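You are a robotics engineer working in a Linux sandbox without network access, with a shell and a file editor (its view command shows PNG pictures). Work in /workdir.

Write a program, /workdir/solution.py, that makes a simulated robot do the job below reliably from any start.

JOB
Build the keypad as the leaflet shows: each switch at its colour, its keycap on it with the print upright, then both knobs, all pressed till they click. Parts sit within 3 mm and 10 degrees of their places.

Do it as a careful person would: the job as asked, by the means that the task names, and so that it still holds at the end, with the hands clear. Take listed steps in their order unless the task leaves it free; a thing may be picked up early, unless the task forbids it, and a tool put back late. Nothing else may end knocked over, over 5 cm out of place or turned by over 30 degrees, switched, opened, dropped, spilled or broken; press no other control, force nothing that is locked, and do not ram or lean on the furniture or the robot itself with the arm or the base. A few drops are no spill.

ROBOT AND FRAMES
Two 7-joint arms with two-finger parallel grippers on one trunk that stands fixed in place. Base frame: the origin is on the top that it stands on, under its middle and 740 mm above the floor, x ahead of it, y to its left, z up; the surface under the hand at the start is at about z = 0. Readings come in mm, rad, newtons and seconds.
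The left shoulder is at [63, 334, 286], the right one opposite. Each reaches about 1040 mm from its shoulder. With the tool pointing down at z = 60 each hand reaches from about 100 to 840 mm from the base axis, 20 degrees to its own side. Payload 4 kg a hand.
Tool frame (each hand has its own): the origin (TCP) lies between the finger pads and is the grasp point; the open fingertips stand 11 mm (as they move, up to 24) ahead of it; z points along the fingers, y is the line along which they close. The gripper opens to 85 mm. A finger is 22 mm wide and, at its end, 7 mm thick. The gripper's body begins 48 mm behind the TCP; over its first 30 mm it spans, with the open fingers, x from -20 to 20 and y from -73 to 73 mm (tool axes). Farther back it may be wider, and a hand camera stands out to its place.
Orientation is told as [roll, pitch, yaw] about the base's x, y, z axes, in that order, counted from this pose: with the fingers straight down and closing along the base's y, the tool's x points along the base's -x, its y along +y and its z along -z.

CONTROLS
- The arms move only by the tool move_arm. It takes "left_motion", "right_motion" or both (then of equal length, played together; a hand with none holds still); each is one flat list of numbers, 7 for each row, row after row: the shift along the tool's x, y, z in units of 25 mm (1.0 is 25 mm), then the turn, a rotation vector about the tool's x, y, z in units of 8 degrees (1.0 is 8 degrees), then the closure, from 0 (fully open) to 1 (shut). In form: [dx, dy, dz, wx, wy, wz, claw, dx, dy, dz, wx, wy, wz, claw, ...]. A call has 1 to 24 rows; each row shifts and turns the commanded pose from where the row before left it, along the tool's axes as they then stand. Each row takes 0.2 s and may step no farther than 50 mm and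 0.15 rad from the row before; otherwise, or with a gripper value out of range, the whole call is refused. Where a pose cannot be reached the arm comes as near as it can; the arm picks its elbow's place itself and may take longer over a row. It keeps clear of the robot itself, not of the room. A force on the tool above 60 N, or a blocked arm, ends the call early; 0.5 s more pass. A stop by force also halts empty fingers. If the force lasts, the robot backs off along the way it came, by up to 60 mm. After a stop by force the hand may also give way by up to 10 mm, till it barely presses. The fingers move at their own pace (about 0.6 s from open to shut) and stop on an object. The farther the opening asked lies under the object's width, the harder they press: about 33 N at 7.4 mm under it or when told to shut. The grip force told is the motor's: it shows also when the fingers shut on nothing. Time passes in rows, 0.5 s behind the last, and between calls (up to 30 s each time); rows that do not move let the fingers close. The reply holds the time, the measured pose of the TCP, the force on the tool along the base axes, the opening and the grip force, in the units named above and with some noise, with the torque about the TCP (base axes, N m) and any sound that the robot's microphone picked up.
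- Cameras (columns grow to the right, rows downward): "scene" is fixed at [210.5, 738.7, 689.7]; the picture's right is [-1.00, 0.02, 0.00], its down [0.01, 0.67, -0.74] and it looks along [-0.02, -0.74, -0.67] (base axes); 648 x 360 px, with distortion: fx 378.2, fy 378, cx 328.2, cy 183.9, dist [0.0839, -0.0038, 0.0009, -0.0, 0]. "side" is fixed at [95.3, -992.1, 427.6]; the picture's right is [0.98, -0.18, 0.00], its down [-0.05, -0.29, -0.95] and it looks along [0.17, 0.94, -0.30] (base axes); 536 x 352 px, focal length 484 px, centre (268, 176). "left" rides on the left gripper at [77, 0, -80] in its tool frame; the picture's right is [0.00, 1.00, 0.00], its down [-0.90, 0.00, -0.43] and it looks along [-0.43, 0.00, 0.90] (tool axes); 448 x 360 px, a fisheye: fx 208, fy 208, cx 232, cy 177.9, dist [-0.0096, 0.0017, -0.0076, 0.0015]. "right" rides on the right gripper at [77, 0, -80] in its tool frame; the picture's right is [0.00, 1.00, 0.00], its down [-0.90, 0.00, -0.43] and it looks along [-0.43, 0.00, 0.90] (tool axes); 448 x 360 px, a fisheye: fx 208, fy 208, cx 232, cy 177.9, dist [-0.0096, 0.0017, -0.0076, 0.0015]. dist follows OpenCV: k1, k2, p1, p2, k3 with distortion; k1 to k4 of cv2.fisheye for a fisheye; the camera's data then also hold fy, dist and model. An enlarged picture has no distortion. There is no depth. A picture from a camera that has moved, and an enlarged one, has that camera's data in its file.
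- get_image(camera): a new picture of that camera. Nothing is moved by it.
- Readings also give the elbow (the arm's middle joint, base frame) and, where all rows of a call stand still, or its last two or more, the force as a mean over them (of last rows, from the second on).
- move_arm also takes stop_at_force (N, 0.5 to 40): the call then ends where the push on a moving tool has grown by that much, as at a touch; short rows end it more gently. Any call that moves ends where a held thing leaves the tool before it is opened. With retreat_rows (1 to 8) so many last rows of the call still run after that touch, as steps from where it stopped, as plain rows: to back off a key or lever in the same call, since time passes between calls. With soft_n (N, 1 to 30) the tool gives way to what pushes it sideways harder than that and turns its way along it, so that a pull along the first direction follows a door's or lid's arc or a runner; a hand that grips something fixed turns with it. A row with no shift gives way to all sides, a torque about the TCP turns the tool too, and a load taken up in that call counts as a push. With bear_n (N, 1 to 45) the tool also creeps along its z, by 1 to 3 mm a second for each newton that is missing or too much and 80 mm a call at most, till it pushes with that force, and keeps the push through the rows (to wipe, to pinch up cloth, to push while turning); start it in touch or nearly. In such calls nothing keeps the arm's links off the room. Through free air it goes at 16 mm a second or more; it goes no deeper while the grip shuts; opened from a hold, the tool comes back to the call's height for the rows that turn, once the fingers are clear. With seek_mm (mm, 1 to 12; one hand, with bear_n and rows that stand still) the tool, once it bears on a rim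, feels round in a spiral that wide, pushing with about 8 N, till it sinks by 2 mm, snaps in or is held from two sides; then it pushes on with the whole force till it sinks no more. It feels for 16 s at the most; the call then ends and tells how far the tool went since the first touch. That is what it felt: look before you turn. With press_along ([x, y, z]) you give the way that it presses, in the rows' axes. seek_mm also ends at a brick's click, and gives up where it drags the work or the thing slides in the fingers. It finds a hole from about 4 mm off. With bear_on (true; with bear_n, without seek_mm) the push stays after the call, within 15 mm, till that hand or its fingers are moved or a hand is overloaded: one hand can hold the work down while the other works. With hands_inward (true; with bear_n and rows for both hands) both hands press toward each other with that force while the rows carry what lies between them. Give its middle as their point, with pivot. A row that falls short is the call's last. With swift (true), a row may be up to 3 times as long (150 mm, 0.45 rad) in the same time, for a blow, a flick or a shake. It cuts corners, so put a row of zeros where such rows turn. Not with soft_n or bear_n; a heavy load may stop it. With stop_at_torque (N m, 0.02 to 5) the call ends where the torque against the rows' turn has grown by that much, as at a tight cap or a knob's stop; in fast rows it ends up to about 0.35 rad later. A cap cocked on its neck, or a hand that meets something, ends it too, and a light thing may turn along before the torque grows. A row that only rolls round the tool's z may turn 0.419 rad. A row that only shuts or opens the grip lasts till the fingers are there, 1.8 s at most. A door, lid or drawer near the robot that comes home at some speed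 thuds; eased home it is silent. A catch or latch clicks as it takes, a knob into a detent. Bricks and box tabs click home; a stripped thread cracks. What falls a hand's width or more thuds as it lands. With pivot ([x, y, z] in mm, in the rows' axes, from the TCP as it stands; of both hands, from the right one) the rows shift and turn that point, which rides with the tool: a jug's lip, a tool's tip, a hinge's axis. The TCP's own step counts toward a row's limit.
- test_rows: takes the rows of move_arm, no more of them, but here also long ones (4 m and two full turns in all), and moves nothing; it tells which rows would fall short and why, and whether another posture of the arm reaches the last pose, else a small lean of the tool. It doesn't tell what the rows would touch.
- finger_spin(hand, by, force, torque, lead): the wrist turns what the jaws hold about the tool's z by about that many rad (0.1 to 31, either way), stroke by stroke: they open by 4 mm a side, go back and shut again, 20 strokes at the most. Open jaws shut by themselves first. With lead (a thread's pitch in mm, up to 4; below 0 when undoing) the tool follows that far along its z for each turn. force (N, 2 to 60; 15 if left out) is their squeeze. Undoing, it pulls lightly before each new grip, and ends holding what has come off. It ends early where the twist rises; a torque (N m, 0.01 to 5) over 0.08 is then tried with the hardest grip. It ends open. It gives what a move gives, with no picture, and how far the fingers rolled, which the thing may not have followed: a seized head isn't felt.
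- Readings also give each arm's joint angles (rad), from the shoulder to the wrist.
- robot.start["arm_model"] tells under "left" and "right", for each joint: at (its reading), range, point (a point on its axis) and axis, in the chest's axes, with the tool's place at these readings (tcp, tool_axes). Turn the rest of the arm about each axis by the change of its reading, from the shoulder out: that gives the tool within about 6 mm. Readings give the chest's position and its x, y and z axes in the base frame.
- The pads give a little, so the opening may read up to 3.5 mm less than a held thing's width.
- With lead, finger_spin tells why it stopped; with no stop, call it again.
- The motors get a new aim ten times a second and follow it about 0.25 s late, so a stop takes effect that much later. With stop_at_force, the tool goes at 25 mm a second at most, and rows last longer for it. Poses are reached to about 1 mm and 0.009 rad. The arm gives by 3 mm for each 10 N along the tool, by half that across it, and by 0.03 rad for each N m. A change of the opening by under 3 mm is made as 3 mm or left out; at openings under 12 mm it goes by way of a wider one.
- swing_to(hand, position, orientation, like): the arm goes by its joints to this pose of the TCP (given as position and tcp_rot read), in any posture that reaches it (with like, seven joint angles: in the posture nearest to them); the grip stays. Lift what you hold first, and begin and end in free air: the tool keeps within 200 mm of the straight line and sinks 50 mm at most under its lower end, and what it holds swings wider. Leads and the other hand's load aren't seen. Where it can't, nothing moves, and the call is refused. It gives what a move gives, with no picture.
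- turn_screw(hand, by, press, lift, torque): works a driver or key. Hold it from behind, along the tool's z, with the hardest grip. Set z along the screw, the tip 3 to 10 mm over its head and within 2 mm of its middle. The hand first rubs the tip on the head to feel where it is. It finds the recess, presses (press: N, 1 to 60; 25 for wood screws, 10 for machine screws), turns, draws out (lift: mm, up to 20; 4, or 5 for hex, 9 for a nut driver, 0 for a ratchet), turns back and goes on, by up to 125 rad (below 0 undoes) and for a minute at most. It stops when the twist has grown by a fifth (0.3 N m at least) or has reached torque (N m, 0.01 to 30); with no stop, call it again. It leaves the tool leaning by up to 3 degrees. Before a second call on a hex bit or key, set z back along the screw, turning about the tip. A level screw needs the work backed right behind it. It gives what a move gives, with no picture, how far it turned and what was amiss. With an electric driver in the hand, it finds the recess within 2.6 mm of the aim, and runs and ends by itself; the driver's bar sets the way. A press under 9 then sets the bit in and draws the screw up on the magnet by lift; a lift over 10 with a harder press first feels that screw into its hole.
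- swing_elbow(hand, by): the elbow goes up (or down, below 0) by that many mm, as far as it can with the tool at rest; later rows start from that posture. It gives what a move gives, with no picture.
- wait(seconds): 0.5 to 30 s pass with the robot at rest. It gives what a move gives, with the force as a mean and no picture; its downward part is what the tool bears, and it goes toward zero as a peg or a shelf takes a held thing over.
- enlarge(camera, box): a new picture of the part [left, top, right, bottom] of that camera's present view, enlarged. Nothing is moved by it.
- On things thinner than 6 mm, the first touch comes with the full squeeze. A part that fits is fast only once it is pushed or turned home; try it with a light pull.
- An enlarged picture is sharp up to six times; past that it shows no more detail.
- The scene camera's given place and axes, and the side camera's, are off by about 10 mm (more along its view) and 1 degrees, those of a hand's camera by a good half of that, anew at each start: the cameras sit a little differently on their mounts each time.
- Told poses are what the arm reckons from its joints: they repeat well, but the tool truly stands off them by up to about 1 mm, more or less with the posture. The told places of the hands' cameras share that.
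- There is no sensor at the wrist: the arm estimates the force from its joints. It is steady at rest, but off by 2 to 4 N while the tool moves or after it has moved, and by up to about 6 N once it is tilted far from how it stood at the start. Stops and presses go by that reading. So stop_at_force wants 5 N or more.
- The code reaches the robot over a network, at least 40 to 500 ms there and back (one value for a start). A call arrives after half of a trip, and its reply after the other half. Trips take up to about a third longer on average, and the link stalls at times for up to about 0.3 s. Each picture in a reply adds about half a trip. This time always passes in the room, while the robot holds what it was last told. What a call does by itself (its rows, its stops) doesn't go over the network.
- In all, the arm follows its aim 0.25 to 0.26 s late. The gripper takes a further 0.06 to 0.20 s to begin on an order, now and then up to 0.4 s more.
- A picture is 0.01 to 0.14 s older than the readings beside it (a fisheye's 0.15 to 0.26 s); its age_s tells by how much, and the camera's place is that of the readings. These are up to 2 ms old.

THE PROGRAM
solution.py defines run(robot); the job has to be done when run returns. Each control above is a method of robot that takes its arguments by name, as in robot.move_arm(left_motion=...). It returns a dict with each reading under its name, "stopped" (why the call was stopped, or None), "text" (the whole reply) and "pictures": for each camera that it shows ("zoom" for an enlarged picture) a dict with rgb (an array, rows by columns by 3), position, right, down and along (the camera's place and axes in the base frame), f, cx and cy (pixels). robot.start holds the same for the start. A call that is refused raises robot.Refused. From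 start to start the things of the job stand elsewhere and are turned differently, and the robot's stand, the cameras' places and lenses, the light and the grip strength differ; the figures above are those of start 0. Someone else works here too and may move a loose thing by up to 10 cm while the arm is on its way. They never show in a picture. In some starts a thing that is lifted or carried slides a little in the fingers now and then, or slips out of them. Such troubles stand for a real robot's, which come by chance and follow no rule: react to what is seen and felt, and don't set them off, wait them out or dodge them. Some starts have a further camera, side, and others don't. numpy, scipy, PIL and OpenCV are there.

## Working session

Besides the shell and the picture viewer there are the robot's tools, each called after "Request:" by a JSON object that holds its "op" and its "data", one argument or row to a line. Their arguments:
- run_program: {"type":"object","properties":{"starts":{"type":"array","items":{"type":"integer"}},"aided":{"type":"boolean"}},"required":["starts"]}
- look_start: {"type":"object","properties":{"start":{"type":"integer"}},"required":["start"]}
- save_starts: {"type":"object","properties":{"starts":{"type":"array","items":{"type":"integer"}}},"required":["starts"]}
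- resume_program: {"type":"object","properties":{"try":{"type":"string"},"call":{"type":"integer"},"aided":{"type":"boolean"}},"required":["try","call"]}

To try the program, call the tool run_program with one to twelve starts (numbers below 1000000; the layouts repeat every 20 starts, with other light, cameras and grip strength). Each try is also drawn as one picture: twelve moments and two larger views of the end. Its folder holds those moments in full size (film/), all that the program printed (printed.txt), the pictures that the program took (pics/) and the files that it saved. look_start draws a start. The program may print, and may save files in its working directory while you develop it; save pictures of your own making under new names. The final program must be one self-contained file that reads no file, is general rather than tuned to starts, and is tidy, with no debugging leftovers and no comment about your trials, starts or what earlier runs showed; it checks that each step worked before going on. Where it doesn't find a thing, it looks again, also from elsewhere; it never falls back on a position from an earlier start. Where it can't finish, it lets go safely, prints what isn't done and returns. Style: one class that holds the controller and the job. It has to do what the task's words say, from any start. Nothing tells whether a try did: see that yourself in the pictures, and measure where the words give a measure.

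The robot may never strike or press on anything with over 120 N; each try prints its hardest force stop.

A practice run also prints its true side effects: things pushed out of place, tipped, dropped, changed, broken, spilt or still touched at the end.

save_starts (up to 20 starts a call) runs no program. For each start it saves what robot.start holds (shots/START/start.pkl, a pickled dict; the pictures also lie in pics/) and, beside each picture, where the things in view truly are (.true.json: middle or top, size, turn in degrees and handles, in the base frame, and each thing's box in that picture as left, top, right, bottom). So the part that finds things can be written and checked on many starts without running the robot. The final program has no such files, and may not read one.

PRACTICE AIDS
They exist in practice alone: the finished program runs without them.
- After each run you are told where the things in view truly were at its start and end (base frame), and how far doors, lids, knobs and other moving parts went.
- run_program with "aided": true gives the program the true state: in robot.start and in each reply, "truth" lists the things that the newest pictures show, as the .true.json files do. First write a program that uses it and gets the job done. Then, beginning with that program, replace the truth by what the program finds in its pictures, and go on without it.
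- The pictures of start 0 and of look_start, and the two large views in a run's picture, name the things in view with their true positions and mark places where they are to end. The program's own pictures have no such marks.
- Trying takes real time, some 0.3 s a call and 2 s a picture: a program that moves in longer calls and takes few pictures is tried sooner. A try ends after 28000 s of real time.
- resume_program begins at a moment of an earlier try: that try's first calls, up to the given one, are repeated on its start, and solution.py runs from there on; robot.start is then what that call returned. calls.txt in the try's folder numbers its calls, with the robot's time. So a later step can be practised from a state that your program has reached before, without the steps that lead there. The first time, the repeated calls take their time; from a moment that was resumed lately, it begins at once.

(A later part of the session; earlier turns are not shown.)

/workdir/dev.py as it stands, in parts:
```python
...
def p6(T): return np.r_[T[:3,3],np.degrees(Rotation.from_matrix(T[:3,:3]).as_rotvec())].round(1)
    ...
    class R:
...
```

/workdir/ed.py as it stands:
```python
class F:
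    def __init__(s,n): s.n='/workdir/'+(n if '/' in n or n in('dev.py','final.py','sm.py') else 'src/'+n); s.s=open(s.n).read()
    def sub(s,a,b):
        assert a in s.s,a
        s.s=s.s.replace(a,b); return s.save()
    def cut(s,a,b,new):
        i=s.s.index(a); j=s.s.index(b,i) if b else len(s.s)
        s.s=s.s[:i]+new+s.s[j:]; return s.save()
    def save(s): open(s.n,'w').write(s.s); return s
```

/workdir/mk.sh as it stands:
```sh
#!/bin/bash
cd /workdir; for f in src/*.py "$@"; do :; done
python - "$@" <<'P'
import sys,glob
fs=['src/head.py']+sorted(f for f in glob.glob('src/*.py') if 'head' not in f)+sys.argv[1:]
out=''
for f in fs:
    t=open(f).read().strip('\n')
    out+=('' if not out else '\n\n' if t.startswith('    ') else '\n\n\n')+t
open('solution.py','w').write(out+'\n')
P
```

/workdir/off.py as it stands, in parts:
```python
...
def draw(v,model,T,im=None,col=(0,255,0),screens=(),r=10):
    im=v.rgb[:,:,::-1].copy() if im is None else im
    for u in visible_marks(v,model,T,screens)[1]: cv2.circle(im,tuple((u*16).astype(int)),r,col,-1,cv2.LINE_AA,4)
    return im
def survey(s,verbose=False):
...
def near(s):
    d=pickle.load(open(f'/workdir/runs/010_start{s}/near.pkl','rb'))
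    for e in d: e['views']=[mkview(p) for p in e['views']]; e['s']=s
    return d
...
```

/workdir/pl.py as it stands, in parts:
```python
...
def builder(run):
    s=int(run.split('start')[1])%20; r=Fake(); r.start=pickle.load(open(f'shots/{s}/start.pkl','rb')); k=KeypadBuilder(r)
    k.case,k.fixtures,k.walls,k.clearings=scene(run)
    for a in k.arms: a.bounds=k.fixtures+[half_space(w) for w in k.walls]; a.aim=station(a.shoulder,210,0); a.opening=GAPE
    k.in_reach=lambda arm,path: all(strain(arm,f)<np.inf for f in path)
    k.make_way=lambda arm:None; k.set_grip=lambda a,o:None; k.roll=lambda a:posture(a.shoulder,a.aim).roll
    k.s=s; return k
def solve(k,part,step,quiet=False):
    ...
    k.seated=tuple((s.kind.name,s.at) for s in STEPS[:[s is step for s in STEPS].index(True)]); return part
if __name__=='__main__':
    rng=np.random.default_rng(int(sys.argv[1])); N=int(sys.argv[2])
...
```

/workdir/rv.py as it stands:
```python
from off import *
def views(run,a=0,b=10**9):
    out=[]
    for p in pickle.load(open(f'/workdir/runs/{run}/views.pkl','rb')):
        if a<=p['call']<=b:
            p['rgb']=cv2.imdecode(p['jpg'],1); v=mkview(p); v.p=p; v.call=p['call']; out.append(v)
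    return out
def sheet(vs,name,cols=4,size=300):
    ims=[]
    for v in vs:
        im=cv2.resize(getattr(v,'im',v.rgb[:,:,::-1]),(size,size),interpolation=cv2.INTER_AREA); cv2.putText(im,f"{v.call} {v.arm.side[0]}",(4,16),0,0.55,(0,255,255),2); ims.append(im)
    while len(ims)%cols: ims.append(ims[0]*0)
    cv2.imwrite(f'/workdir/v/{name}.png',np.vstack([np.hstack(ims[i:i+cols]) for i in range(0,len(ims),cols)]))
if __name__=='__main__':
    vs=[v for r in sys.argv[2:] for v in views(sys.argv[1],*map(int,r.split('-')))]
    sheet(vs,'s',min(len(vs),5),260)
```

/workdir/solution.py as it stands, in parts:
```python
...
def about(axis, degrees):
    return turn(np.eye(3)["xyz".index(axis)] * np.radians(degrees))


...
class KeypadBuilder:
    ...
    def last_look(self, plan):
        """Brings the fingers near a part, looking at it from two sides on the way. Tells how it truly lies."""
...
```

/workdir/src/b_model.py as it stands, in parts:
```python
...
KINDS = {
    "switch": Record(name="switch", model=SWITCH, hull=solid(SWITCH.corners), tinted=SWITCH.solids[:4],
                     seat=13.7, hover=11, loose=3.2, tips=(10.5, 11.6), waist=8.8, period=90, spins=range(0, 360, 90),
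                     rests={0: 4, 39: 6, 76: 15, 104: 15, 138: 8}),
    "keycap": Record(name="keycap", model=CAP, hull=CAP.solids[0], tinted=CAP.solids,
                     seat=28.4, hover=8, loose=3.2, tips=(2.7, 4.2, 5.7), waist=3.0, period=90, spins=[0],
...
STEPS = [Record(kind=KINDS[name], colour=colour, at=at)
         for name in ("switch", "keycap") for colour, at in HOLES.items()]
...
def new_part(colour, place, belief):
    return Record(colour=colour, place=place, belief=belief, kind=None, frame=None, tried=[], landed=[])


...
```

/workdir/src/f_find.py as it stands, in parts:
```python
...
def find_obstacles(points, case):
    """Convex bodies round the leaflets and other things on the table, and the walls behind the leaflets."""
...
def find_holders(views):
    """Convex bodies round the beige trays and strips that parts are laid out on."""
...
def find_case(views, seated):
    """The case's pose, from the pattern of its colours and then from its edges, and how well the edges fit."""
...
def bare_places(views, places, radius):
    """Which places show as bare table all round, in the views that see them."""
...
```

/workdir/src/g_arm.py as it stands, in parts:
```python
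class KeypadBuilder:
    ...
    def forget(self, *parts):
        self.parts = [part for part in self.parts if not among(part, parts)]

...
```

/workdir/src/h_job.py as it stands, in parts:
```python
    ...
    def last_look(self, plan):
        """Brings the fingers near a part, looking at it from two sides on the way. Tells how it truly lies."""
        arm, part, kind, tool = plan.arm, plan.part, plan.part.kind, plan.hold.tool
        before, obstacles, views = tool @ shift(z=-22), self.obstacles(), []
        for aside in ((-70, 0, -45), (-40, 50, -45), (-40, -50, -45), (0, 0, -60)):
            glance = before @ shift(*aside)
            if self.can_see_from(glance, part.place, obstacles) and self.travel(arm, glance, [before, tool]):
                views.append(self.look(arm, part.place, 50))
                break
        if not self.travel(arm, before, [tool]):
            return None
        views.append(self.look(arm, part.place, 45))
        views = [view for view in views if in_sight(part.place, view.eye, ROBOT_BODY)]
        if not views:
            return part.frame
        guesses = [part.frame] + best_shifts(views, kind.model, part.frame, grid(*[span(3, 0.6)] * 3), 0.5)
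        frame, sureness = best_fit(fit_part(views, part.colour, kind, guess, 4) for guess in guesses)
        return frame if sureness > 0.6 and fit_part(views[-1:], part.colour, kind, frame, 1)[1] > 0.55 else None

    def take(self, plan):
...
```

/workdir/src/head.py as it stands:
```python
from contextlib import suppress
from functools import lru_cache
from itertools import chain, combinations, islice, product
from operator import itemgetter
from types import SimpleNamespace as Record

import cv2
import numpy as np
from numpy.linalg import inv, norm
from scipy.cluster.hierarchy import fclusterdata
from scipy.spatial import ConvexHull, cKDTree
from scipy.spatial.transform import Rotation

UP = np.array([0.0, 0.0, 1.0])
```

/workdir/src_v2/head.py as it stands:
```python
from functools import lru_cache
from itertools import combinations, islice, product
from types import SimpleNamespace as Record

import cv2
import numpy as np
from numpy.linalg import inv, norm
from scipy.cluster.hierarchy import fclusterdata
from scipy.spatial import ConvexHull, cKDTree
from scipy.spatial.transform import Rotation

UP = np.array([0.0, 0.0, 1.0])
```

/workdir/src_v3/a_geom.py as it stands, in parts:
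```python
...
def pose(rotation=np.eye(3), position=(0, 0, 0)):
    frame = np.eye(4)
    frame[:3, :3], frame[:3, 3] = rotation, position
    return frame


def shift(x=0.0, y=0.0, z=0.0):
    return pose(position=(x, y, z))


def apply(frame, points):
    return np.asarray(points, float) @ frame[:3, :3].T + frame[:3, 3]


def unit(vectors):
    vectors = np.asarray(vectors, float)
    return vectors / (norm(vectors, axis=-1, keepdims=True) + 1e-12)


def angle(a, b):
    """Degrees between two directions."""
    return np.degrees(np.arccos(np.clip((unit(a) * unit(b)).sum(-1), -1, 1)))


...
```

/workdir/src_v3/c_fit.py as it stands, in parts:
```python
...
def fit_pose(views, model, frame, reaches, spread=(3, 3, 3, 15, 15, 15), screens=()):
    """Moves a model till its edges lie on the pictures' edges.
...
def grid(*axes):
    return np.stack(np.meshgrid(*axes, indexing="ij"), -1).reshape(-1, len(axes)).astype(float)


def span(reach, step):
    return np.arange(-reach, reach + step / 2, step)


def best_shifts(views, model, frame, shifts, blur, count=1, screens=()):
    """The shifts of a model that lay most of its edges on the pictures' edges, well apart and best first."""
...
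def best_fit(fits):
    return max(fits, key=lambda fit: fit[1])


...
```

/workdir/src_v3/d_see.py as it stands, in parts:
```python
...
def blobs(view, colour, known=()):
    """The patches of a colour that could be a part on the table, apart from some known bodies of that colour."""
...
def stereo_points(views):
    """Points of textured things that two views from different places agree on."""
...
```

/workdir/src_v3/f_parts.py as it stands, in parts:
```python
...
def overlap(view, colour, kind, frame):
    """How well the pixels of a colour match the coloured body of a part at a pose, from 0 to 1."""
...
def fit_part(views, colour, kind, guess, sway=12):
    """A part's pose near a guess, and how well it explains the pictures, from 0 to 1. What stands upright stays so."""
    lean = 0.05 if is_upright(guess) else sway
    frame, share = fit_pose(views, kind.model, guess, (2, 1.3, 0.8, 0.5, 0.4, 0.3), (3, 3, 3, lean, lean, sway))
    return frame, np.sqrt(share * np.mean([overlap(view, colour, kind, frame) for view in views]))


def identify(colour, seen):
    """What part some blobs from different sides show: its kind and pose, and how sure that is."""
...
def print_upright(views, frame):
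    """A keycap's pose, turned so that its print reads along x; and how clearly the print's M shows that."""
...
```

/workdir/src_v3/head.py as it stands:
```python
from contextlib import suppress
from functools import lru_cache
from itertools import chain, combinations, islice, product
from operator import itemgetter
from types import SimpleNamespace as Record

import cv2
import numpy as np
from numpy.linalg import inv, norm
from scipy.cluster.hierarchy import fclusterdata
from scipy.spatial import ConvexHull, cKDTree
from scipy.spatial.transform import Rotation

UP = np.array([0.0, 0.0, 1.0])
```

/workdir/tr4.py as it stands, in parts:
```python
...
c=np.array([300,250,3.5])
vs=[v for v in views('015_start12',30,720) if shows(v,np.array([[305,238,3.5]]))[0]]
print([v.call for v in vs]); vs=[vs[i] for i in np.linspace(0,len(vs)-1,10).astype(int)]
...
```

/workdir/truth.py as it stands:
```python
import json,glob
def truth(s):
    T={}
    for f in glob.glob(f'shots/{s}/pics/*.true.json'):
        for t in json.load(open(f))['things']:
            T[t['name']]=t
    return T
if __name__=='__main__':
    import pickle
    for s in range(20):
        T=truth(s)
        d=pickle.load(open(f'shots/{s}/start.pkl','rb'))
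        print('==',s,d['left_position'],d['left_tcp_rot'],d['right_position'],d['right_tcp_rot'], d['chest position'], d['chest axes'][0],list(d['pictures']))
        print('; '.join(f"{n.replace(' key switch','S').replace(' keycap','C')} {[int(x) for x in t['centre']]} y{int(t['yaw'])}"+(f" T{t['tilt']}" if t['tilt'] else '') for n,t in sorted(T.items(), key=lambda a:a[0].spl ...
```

View /workdir/v/s.png

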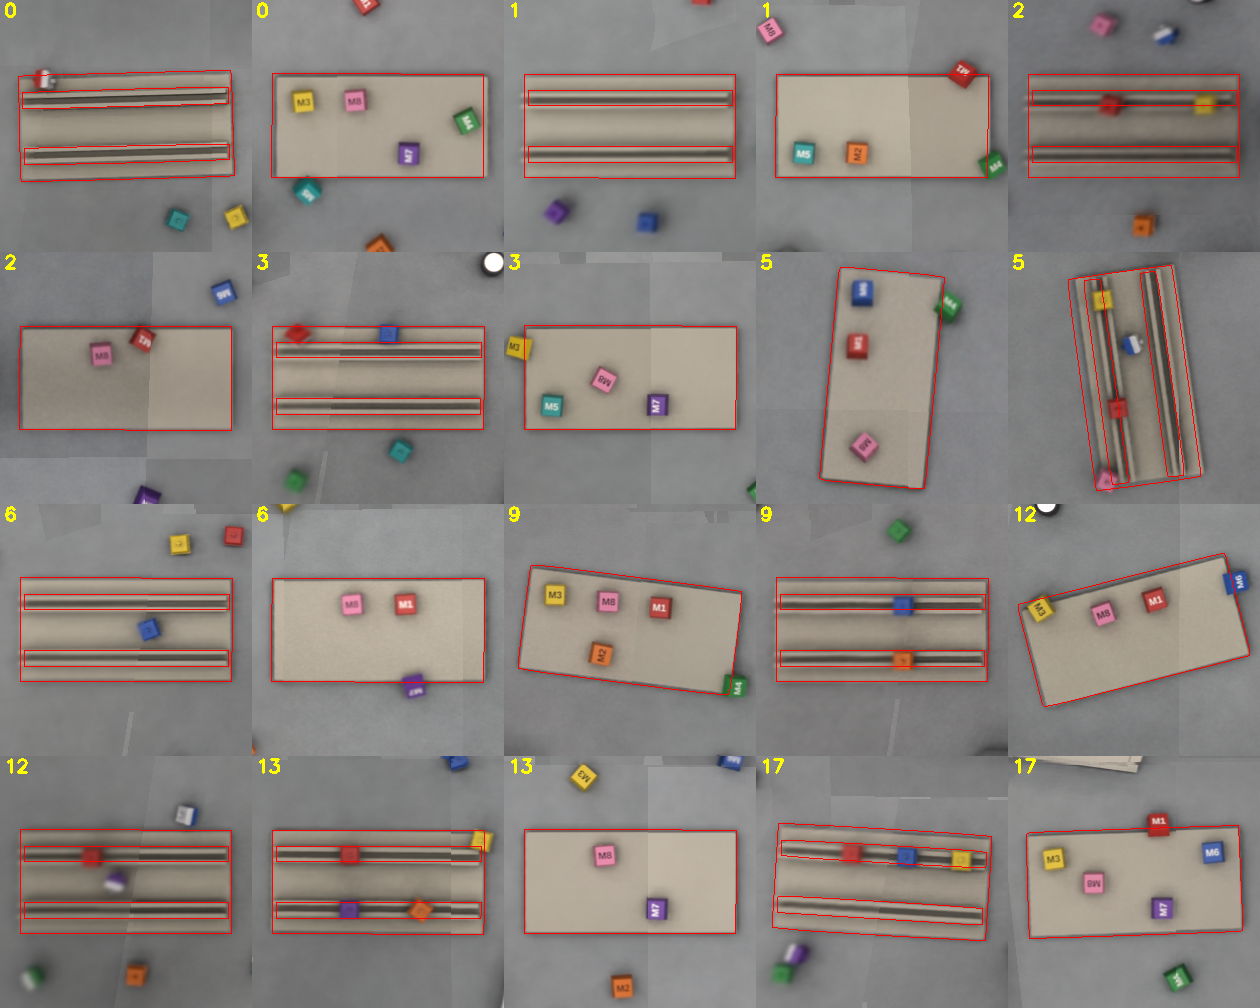

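```bash
cd /workdir && ./mk.sh dev.py && cat > pl4.py <<'P'
import off
from pl import *
def real(s):
    c=f'v/real_{s}.pkl'
    if not os.path.exists(c):
        V=off.survey(s); case,_=off.find_case(V,()); F,W=off.find_obstacles(off.stereo_points(V),case); H=off.find_holders(V)
        places=grid(np.arange(150,560,15),span(300,15),[0]); P=[]
        for e in off.near(s):
            seen=[min(off.blobs(v,e['colour']),key=lambda b:norm(b.place-e['place']),default=None) for v in e['views']]
            if all(seen):
                kind,f,su=off.identify(e['colour'],seen)
                if su>.6:
                    if kind.name=='keycap': f,_=off.print_upright(e['views'],f)
                    P.append((e['colour'],kind.name,f))
        pickle.dump((case,F,W,places[off.bare_places(V,places,30)],H,P),open(c,'wb'))
    case,F,W,C,H,P=pickle.load(open(c,'rb'))
    pickle.dump((case,F,W,C),open(f'v/scene_r_start{s}.pkl','wb')); k=builder(f'r_start{s}'); k.holders=H
    for c,n,f in P:
        p=new_part(c,apply(f,(0,0,KINDS[n].waist)),1); p.kind=KINDS[n]; p.frame=f; k.parts.append(p)
    return k
if __name__=='__main__':
  for s in map(int,sys.argv[1:]):
    k=real(s); out=[]
    for st in STEPS:
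        p=next((p for p in k.parts if p.colour==st.colour and p.kind is st.kind),None)
        if p is None: out.append('?')
        else:
            z=p.place[2]; T=angle(p.frame[:3,2],UP); ev,t=solve(k,p,st); k.forget(p)
            out.append(f'[z{z:.0f}T{T:.0f}]'+','.join(ev))
        k.seated+=((st.kind.name,st.at),)
    print(s,' '.join(out),flush=True)
P
(python pl4.py 0 1 2 3 > v/a.txt 2>&1 & python pl4.py 5 12 17 > v/b.txt 2>&1; wait); cat v/a.txt v/b.txt
```

```text
0 [z12T104]L0/2>60s3T44,L39/0>in [z8T0]R0/0>in [z9T0]R0/0>in [z9T0]R15/0>14s0T1,R0/0>in [z9T0]R0/0>in [z9T0]R0/0>in [z9T0]R0/0>in [z9T0]L0/0>in [z4T0]L0/0>in [z3T0]L0/0>in [z10T0]R0/0>in [z10T0]L0/0>in [z7T15]L15/0>in [z4T0]L0/0>in [z9T0]L0/0>in [z10T0]R0/0>in [z9T0]R0/0>in [z9T0]R0/0>in
1 [z9T0]L0/0>0s0T0,R0/0>in [z10T0]R0/0>in [z8T0]R0/0>in [z10T0]L15/0>14s0T1,R0/0>in [z8T138]R0/0>30s1T108,R15/1>50s2T39,R39/0>in [z9T0]R15/0>14s0T1,R0/0>in [z9T0]L15/0>14s0T1,R0/0>in ? [z9T26]R26/1>in [z10T0]R0/0>in [z3T0]R0/0>in [z9T30]L30/2>0s0T0,R0/0>in [z9T0]R0/0>in [z4T0]R0/0>in [z4T0]R0/0>in [z4T0]R0/0>in [z8T0]L0/0>in [z9T0]R0/0>in
2 [z17T0]R15/1>14s0T1,R0/0>in [z8T0]L30/0>30s1T0,R0/0>in [z18T0]R0/0>in [z8T0]L45/1>6s0T39,R39/0>in [z11T0]R30/0>30s1T0,R0/0>in [z7T104]R15/1>50s2T39,R39/0>in [z8T0]L15/0>14s0T1,R0/0>in [z10T0]L15/0>14s0T1,R0/0>in [z10T0]R0/1>in [z3T0]R0/0>in [z3T0]R0/0>in [z4T0]L0/0>0s0T0,R0/0>in [z3T0]R0/0>in [z4T0]R0/0>in [z3T0]L15/2>10s0T5,R0/0>in [z10T0]R0/0>in [z8T0]L0/0>in [z9T0]R0/0>in
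3 [z14T39]L39/1>in [z8T0]R0/0>in [z9T132]R0/0>26s1T106,R30/0>34s1T40,R39/0>in [z9T0]R0/0>in [z8T0]R0/0>in [z12T0]R0/0>in [z9T0]R15/0>14s0T1,R0/0>in [z10T0]L0/0>in [z4T0]R0/0>in [z4T0]L0/0>in [z8T32]R32/0>in [z3T0]L0/0>in [z10T0]R0/0>in [z3T0]L0/0>in [z9T0]L0/0>in [z10T0]R0/0>in [z7T0]R0/0>in [z7T0]R0/0>in
5 [z18T0]R0/0>in [z9T0]L0/0>in [z18T0]R0/0>in ? [z9T0]L0/0>in [z12T104]R30/0>34s1T40,R39/0>in [z8T0]L0/0>in [z13T0]R0/0>in [z10T0]L15/2>10s0T5,L0/0>in [z3T0]R0/0>in [z3T0]L0/0>in [z6T16]R15/2>0s0T0,R0/0>in [z4T0]R0/0>in [z10T0]L30/2>22s0T8,L0/0>in [z5T0]R0/0>in [z9T0]L0/0>in [z8T0]L0/0>in [z9T0]R0/0>in
12 [z17T0]R0/0>in [z10T0]R0/0>in [z10T0]R0/0>in [z7T104]R30/1>34s1T40,R39/0>in [z9T0]R0/0>in [z9T138]R60/5>38s1T40,R39/0>in [z13T103]R15/2>48s2T40,R39/0>in [z9T0]L0/0>0s0T0,R0/0>in [z10T0]R0/0>in [z5T0]R0/0>in [z10T0]R0/0>in [z3T0]L15/2>10s0T5,R0/0>in [z4T0]L30/2>22s0T8,R0/0>in [z8T31]R31/0>0s0T0,R0/0>in [z4T0]L0/0>0s0T0,R0/0>in [z10T0]R0/0>in [z9T0]R0/0>in [z8T0]R0/0>in
17 [z16T0]L0/0>in [z10T0]R15/0>14s0T1,R0/0>in [z17T0]R0/0>in [z9T0]L15/3>14s0T1,R0/0>in [z8T0]R0/0>in [z17T0]R0/0>in [z7T75]R15/1>20s0T40,R39/0>in [z8T0]L0/0>in [z7T26]L15/1>8s0T3,R0/0>in [z4T0]R0/0>0s0T0,R0/0>in [z10T0]R0/0>in [z3T0]L0/0>in [z3T0]R0/1>in [z9T0]R0/0>in [z9T0]L0/0>in [z9T0]R0/0>in [z8T0]R0/0>in [z7T0]R0/0>in
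```

```bash
cd /workdir && cat > ll.py <<'P'
from rv import *
for a,b,g in ((468,471,[327.3,274.7,14.3,111,89.7,-50.1]),(613,616,[330.2,290.1,14.5,129.4,78.3,-49.1])):
    vs=views('015_start12',a,b); k=KINDS['switch']; f0=pose(Rotation.from_rotvec(g[3:],degrees=True).as_matrix(),g[:3])
    gs=[f0]+best_shifts(vs,k.model,f0,grid(*[span(3,.6)]*3),.5)
    f,s=best_fit(fit_part(vs,'blue',k,x,4) for x in gs)
    print(p6(f),s,[(round(overlap(v,'blue',k,f),2),round(fit_pose([v],k.model,f,(.5,.3),(.3,.3,.3,1,1,1))[1],2)) for v in vs])
P
python ll.py; grep -n "T!" -c /dev/null; sed -n '/fit pink-switch/,/fit red-keycap/p' runs/015_start12/log.txt | cut -c1-200 | head -20
```

```text
[326.71 274.26  14.2  115.35  93.17 -43.66] 0.8312941518812946 [(np.float64(0.88), 0.86), (np.float64(0.86), 0.77)]
[330.19 290.64  14.9  128.85  77.93 -49.59] 0.6486972555404489 [(np.float64(0.88), 0.9), (np.float64(0.12), 0.84)]
0
 766  fit pink-switch
 775   . identify (switch [396.9 339.1   1.    0.    0.   32.6] 0.86)
 775   = inspect pink@[397. 339.  10.] switch T0 -> True
 777   = choose pink@[397. 339.  10.] switch T0 pink-switch -> PLAN left pink lean0 yaw-57 open26 cost0.0 held[  -0.     0.    34.8  127.3 -127.3    0. ] spinNone goal[360.  30.  35.] gl0 T0
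 777   take PLAN left pink lean0 yaw-57 open26 cost0.0 held[  -0.     0.    34.8  127.3 -127.3    0. ] spinNone goal[360.  30.  35.] gl0 T0
 786    > left [397.1, 338.0, 37.5] F [1.0, 0.5, 0.8] w 26.5 7 []
 786    = feel left [397.  338.5  37.6 157.9 -86.3  -0. ] -> 0.54
 789   = take -> False
 796   . identify (switch [399.  339.4   0.4   0.   -0.   32.4] 0.86)
 796   = inspect pink@[399. 339.   9.] switch T0 -> True
 798   = choose pink@[399. 339.   9.] switch T0 pink-switch -> PLAN left pink lean0 yaw32 open26 cost0.0 held[   0.    -0.    34.8 -180.     0.    -0. ] spinNone goal[360.  30.  35.] gl0 T0
 798   take PLAN left pink lean0 yaw32 open26 cost0.0 held[   0.    -0.    34.8 -180.     0.    -0. ] spinNone goal[360.  30.  35.] gl0 T0
 807    > left [398.8, 339.8, 34.8] F [1.3, -1.9, -0.1] w 25.8 7 []
 807    = feel left [ 398.8  339.7   35.3 -172.9  -50.1   -0. ] -> 0.52
 809   = take -> True
 809   put_down left pink-switch ([ 360.    30.    34.8  127.3 -127.3   -0. ])
 814    > left [359.9, 29.1, 35.1] F [0.4, -1.8, 2.6] w 13.6 7 []
 814    = feel left [ 360.    30.    34.   127.3 -127.3   -0. ] -> 1.42
 823   . identify (switch [359.8  28.8   1.   -0.   -0.   -0. ] 0.86)
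 823   = inspect pink@[360.  29.  10.] switch T0 -> True
```

```bash
cd /workdir && cat > ll.py <<'P'
from rv import *
k=KINDS['switch']; g=[396.9,339.1,1.,0,0,32.6]; f0=pose(Rotation.from_rotvec(g[3:],degrees=True).as_matrix(),g[:3])
vs=views('015_start12',770,786); print([(v.call,v.arm.side,v.eye.round()) for v in vs]); ins=vs[:2]; vs=vs[2:]
gs=[f0]+best_shifts(vs,k.model,f0,grid(*[span(3,.6)]*3),.5)
for x in gs:
    f,s=fit_part(vs,'pink',k,x,4); print(p6(x),p6(f),s,[(round(overlap(v,'pink',k,f),2),round(fit_pose([v],k.model,f,(.3,),(.1,.1,.1,1,1,1))[1],2)) for v in vs])
for v in ins+vs: v.im=draw(v,k.model,f)
sheet(ins+vs,'s',4,320)
P
python ll.py
```

```text
[(772, 'left', array([415., 287., 169.])), (775, 'left', array([462., 377., 149.])), (781, 'left', array([401., 335., 181.])), (784, 'left', array([439., 277., 135.]))]
[396.9 339.1   1.    0.    0.   32.6] [396.96 338.5    2.88  -0.     0.    32.65] 0.7743023891857606 [(np.float64(0.98), 0.78), (np.float64(0.94), 0.59)]
[396.9 338.5   2.8   0.    0.   32.6] [396.96 338.5    2.89  -0.     0.    32.63] 0.7746774741663767 [(np.float64(0.98), 0.78), (np.float64(0.94), 0.59)]
```

View /workdir/v/s.png

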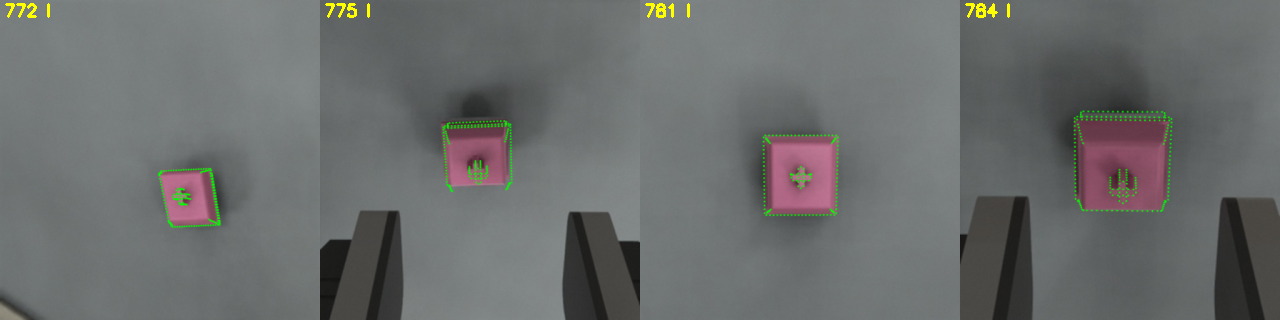

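```bash
cd /workdir && python - <<'P'
from ed import F
F('h_job.py').sub('''        return frame if sureness > 0.6 and fit_part(views[-1:], part.colour, kind, frame, 1)[1] > 0.55 else None
''','''        if sureness < 0.55 or fit_pose(views[-1:], kind.model, frame, (0.6, 0.3), (0.5, 0.5, 0.5, 1, 1, 1))[1] < 0.4:
            return None
        waist = apply(frame, (0, 0, kind.waist))
        too_high = np.median([0, waist[2] - part.place[2], apply(frame, kind.model.corners)[:, 2].min()])
        ray = unit(waist - views[-1].eye)
        return shift(*ray * too_high / max(-ray[2], 0.6)) @ frame
''')
P
cat > sw.py <<'P'
import sys,re,pickle,numpy as np
from scipy.spatial.transform import Rotation as R
np.set_printoptions(suppress=True,precision=0,linewidth=200)
def fk(m,q):
    T=np.eye(4); pts=[]
    for i in range(7):
        p=np.array(m['point'][i]); pts.append(T[:3,:3]@p+T[:3,3]); r=R.from_rotvec(np.array(m['axis'][i])*(q[i]-m['at'][i])).as_matrix(); A=np.eye(4); A[:3,:3]=r; A[:3,3]=p-r@p; T=T@A
    return T[:3,:3]@m['tcp']+T[:3,3]+[0,0,286],pts[3]+[0,0,286]
for run in sys.argv[1:]:
    M=pickle.load(open(f'shots/{int(run.split("start")[1])%20}/start.pkl','rb'))['arm_model']
    for l in open(run+'/log.txt'):
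        m=re.search(r'swing_to (\w+) \[(.*?)\] -> \[(.*?)\]',l)
        if m:
            a,b=(np.array(m[i].split(),float) for i in (2,3)); P=np.array([fk(M[m[1]],a+(b-a)*t) for t in np.linspace(0,1,11)])
            d=P[:,0]-P[0,0]; print(l[:4],m[1],round(abs(b-a).max(),1),P[0,0],'dev',d[np.linalg.norm(d,axis=1).argmax()],'elbow',P[0,1],P[5,1])
P
python sw.py runs/015_start12
```

```text
   5 right 0.4 [ 255. -211.  369.] dev [ 5.  0. -0.] elbow [  55. -336.  707.] [  58. -336.  707.]
  12 left 0.2 [259.  90. 368.] dev [-30. -21.  30.] elbow [137. 304. 699.] [116. 306. 702.]
 367 right 2.0 [ 314. -447.  359.] dev [  0.  29. -47.] elbow [  64. -597.  612.] [ 123. -432.  690.]
 462 left 1.1 [332. 454. 381.] dev [-8. -9. 11.] elbow [ 12. 392. 699.] [  4. 351. 703.]
 531 right 0.5 [ 328. -445.  383.] dev [ 4. 32.  3.] elbow [  22. -340.  705.] [  19. -332.  705.]
 553 left 1.0 [337. 448. 373.] dev [-13.  -7.  13.] elbow [ 37. 360. 705.] [ 23. 344. 705.]
 589 right 2.1 [ 316. -427.  376.] dev [  1.  22. -60.] elbow [  64. -597.  611.] [ 122. -432.  690.]
 976 right 0.5 [ 329. -445.  383.] dev [-5.  5.  3.] elbow [  22. -340.  705.] [  19. -330.  705.]
1043 right 1.9 [ 326. -418.  371.] dev [  2.  -0. -39.] elbow [  26. -485.  676.] [  82. -384.  703.]
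1203 left 0.9 [311. 453. 374.] dev [ 11. -15.  12.] elbow [ 44. 285. 704.] [ 29. 297. 704.]
```

```bash
cd /workdir && ./mk.sh dev.py && python -m py_compile solution.py && (python -m pyflakes solution.py 2>&1 | head) ; python - <<'P'
import pickle,numpy as np
import solution as S, rv
from solution import *
# exercise last_look's new tail offline
vs=rv.views('015_start12',776,786); k=KINDS['switch']; f0=pose(about('z',32.6),(396.9,339.1,1))
part=new_part('pink',apply(f0,(0,0,8.8)),1); part.kind=k; part.frame=f0
B=object.__new__(KeypadBuilder); it=iter(vs); B.look=lambda *a:next(it); B.travel=lambda *a:True; B.can_see_from=lambda *a:True; B.obstacles=lambda:[]
print(B.last_look(Record(arm=None,part=part,hold=Record(tool=np.eye(4))))[:3,3])
P
```

```text
python3.13: No module named pyflakes
[396.31 339.44   1.  ]
```

Request:
{"op": "run_program", "data": {
  "starts": [20,21,22,25]
}}

```text
start 20: the program ran to its end; ended at 984 s after 841 calls; force stops 0; side effects: none; picture: runs/016_start20/film.png
truly, at the start (base frame, mm): keypad case middle [179.0, 17.0, 18.0], turned 132.0 degrees; red key switch middle [409.0, 281.0, 12.0], turned -5.0 degrees; red keycap middle [369.0, -166.0, 5.0], turned -146.0 degrees; orange key switch middle [200.0, 183.0, 9.0], turned -46.0 degrees; orange keycap middle [162.0, -178.0, 5.0], turned -53.0 degrees; yellow key switch middle [296.0, 122.0, 9.0], turned -67.0 degrees; yellow keycap middle [287.0, -114.0, 11.0], turned -84.0 degrees; green key switch middle [96.0, 246.0, 9.0], turned 20.0 degrees; green keycap middle [270.0, -250.0, 11.0], turned -154.0 degrees; teal key switch middle [294.0, 171.0, 9.0], turned -23.0 degrees; teal keycap middle [212.0, -118.0, 8.0], turned 46.0 degrees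; blue key switch middle [408.0, 82.0, 9.0], turned 167.0 degrees; blue keycap middle [175.0, -294.0, 5.0], turned 145.0 degrees; purple key switch middle [175.0, 232.0, 9.0], turned -37.0 degrees; purple keycap middle [243.0, -202.0, 11.0], turned -2.0 degrees; pink key switch middle [383.0, 379.0, 9.0], turned 23.0 degrees
truly, at the end (base frame, mm): keypad case middle [178.0, 16.0, 18.0], turned 132.0 degrees; red key switch middle [195.0, -41.0, 23.0], turned -48.0 degrees; red keycap middle [195.0, -41.0, 33.0], turned 132.0 degrees; orange key switch middle [181.0, -24.0, 23.0], turned -48.0 degrees; orange keycap middle [181.0, -24.0, 33.0], turned 132.0 degrees; yellow key switch middle [166.0, -8.0, 23.0], turned -48.0 degrees; yellow keycap middle [166.0, -8.0, 33.0], turned 132.0 degrees; green key switch middle [152.0, 9.0, 23.0], turned 42.0 degrees; green keycap middle [152.0, 9.0, 33.0], turned 132.0 degrees; teal key switch middle [231.0, -9.0, 23.0], turned -49.0 degrees; teal keycap middle [231.0, -9.0, 33.0], turned 132.0 degrees; blue key switch middle [217.0, 8.0, 23.0], turned 132.0 degrees; blue keycap middle [217.0, 8.0, 33.0], turned 132.0 degrees; purple key switch middle [202.0, 24.0, 23.0], turned -48.0 degrees; purple keycap middle [202.0, 24.0, 33.0], turned 132.0 degrees; pink key switch middle [187.0, 41.0, 23.0], turned 42.0 degrees
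undone [] calls 841 real 1037
cpu 56

start 21: the program ran to its end; ended at 1320 s after 1040 calls; force stops 0; side effects: none; picture: runs/016_start21/film.png
truly, at the start (base frame, mm): keypad case middle [133.0, 134.0, 18.0], turned -57.0 degrees; red key switch middle [425.0, 358.0, 9.0], turned -93.0 degrees; red keycap middle [360.0, -45.0, 10.0], turned 58.0 degrees; orange key switch middle [261.0, 275.0, 9.0], turned 110.0 degrees; orange keycap middle [293.0, 42.0, 11.0], turned -4.0 degrees; yellow key switch middle [260.0, 226.0, 9.0], turned -159.0 degrees; yellow keycap middle [328.0, 183.0, 5.0], turned 81.0 degrees; green key switch middle [190.0, 521.0, 9.0], turned -25.0 degrees; green keycap middle [283.0, -70.0, 10.0], turned -60.0 degrees; teal key switch middle [296.0, 302.0, 8.0], turned 34.0 degrees; teal keycap middle [293.0, 86.0, 11.0], turned -95.0 degrees; blue key switch middle [236.0, 402.0, 9.0], turned -6.0 degrees; blue keycap middle [443.0, -88.0, 5.0], turned 138.0 degrees; purple key switch middle [245.0, 477.0, 9.0], turned 142.0 degrees; purple keycap middle [194.0, -36.0, 5.0], turned -62.0 degrees; pink key switch middle [456.0, 555.0, 9.0], turned -165.0 degrees
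truly, at the end (base frame, mm): keypad case middle [133.0, 133.0, 18.0], turned -57.0 degrees; red key switch middle [124.0, 192.0, 23.0], turned 123.0 degrees; red keycap middle [124.0, 192.0, 33.0], turned -57.0 degrees; orange key switch middle [136.0, 174.0, 23.0], turned 123.0 degrees; orange keycap middle [136.0, 174.0, 33.0], turned -57.0 degrees; yellow key switch middle [148.0, 155.0, 23.0], turned -147.0 degrees; yellow keycap middle [148.0, 155.0, 33.0], turned -57.0 degrees; green key switch middle [160.0, 137.0, 23.0], turned -147.0 degrees; green keycap middle [160.0, 137.0, 33.0], turned -57.0 degrees; teal key switch middle [84.0, 166.0, 23.0], turned -147.0 degrees; teal keycap middle [84.0, 166.0, 33.0], turned -57.0 degrees; blue key switch middle [96.0, 147.0, 23.0], turned -57.0 degrees; blue keycap middle [96.0, 147.0, 33.0], turned -57.0 degrees; purple key switch middle [108.0, 129.0, 23.0], turned 33.0 degrees; purple keycap middle [108.0, 129.0, 33.0], turned -57.0 degrees; pink key switch middle [120.0, 111.0, 23.0], turned -57.0 degrees
undone [] calls 1040 real 1336
cpu 132

start 22: the program ran to its end; ended at 1323 s after 1121 calls; force stops 0; side effects: none; picture: runs/016_start22/film.png
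truly, at the start (base frame, mm): keypad case middle [216.0, 221.0, 18.0], turned -71.0 degrees; red key switch middle [237.0, 430.0, 18.0], turned -103.0 degrees; red keycap middle [249.0, 7.0, 11.0], turned 60.0 degrees; orange key switch middle [136.0, 408.0, 9.0], turned 86.0 degrees; orange keycap middle [47.0, 117.0, 5.0], turned -92.0 degrees; yellow key switch middle [237.0, 354.0, 18.0], turned -90.0 degrees; yellow keycap middle [318.0, 223.0, 5.0], turned 73.0 degrees; green key switch middle [64.0, 410.0, 9.0], turned 162.0 degrees; green keycap middle [164.0, -113.0, 5.0], turned 165.0 degrees; teal key switch middle [113.0, 251.0, 9.0], turned 95.0 degrees; teal keycap middle [32.0, 161.0, 5.0], turned 30.0 degrees; blue key switch middle [292.0, 389.0, 8.0], turned -155.0 degrees; blue keycap middle [286.0, -61.0, 5.0], turned 111.0 degrees; purple key switch middle [150.0, 540.0, 9.0], turned 103.0 degrees; purple keycap middle [112.0, 4.0, 5.0], turned -113.0 degrees; pink key switch middle [301.0, 441.0, 9.0], turned 153.0 degrees
truly, at the end (base frame, mm): keypad case middle [216.0, 222.0, 18.0], turned -71.0 degrees; red key switch middle [222.0, 281.0, 23.0], turned 19.0 degrees; red keycap middle [222.0, 281.0, 33.0], turned -71.0 degrees; orange key switch middle [230.0, 260.0, 23.0], turned -71.0 degrees; orange keycap middle [230.0, 260.0, 33.0], turned -71.0 degrees; yellow key switch middle [237.0, 239.0, 23.0], turned -71.0 degrees; yellow keycap middle [237.0, 239.0, 33.0], turned -71.0 degrees; green keycap middle [244.0, 218.0, 33.0], turned -71.0 degrees; teal key switch middle [177.0, 266.0, 23.0], turned -161.0 degrees; teal keycap middle [177.0, 266.0, 33.0], turned -71.0 degrees; blue key switch middle [184.0, 245.0, 23.0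], turned -71.0 degrees; blue keycap middle [184.0, 245.0, 33.0], turned -71.0 degrees; purple key switch middle [191.0, 224.0, 23.0], turned -161.0 degrees; purple keycap middle [191.0, 224.0, 33.0], turned -71.0 degrees; pink key switch middle [198.0, 203.0, 23.0], turned -72.0 degrees; pink keycap middle [198.0, 203.0, 33.0], turned -71.0 degrees
undone [] calls 1121 real 1401
cpu 138

start 25: the program ran to its end; ended at 1214 s after 1151 calls; force stops 0; side effects: none; picture: runs/016_start25/film.png
truly, at the start (base frame, mm): keypad case middle [482.0, -4.0, 18.0], turned 6.0 degrees; red key switch middle [266.0, 53.0, 18.0], turned 8.0 degrees; red keycap middle [753.0, 42.0, 11.0], turned -2.0 degrees; orange key switch middle [271.0, -102.0, 9.0], turned 127.0 degrees; orange keycap middle [550.0, -163.0, 5.0], turned 63.0 degrees; yellow key switch middle [353.0, 65.0, 18.0], turned 8.0 degrees; yellow keycap middle [595.0, -46.0, 5.0], turned -127.0 degrees; green key switch middle [100.0, 25.0, 9.0], turned -158.0 degrees; green keycap middle [789.0, -34.0, 8.0], turned -123.0 degrees; teal key switch middle [407.0, -117.0, 9.0], turned -103.0 degrees; teal keycap middle [482.0, -150.0, 5.0], turned -93.0 degrees; blue key switch middle [317.0, 41.0, 12.0], turned -161.0 degrees; blue keycap middle [797.0, 38.0, 11.0], turned -1.0 degrees; purple key switch middle [381.0, -166.0, 9.0], turned 40.0 degrees; purple keycap middle [612.0, -183.0, 5.0], turned -112.0 degrees; pink key switch middle [206.0, 62.0, 13.0], turned 156.0 degrees
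truly, at the end (base frame, mm): keypad case middle [481.0, -5.0, 18.0], turned 6.0 degrees; red key switch middle [425.0, 14.0, 23.0], turned 6.0 degrees; red keycap middle [425.0, 14.0, 33.0], turned 6.0 degrees; orange key switch middle [447.0, 16.0, 23.0], turned 96.0 degrees; orange keycap middle [447.0, 16.0, 33.0], turned 6.0 degrees; yellow key switch middle [469.0, 19.0, 23.0], turned 6.0 degrees; yellow keycap middle [469.0, 19.0, 33.0], turned 6.0 degrees; green key switch middle [491.0, 21.0, 23.0], turned 6.0 degrees; green keycap middle [491.0, 21.0, 33.0], turned 6.0 degrees; teal key switch middle [430.0, -34.0, 23.0], turned -84.0 degrees; teal keycap middle [430.0, -34.0, 33.0], turned 6.0 degrees; blue key switch middle [452.0, -31.0, 23.0], turned 96.0 degrees; blue keycap middle [452.0, -31.0, 33.0], turned 6.0 degrees; purple key switch middle [474.0, -29.0, 23.0], turned 6.0 degrees; purple keycap middle [474.0, -29.0, 33.0], turned 6.0 degrees; pink key switch middle [496.0, -27.0, 23.0], turned -174.0 degrees
undone ['black-knob'] calls 1151 real 1269
cpu 94
```

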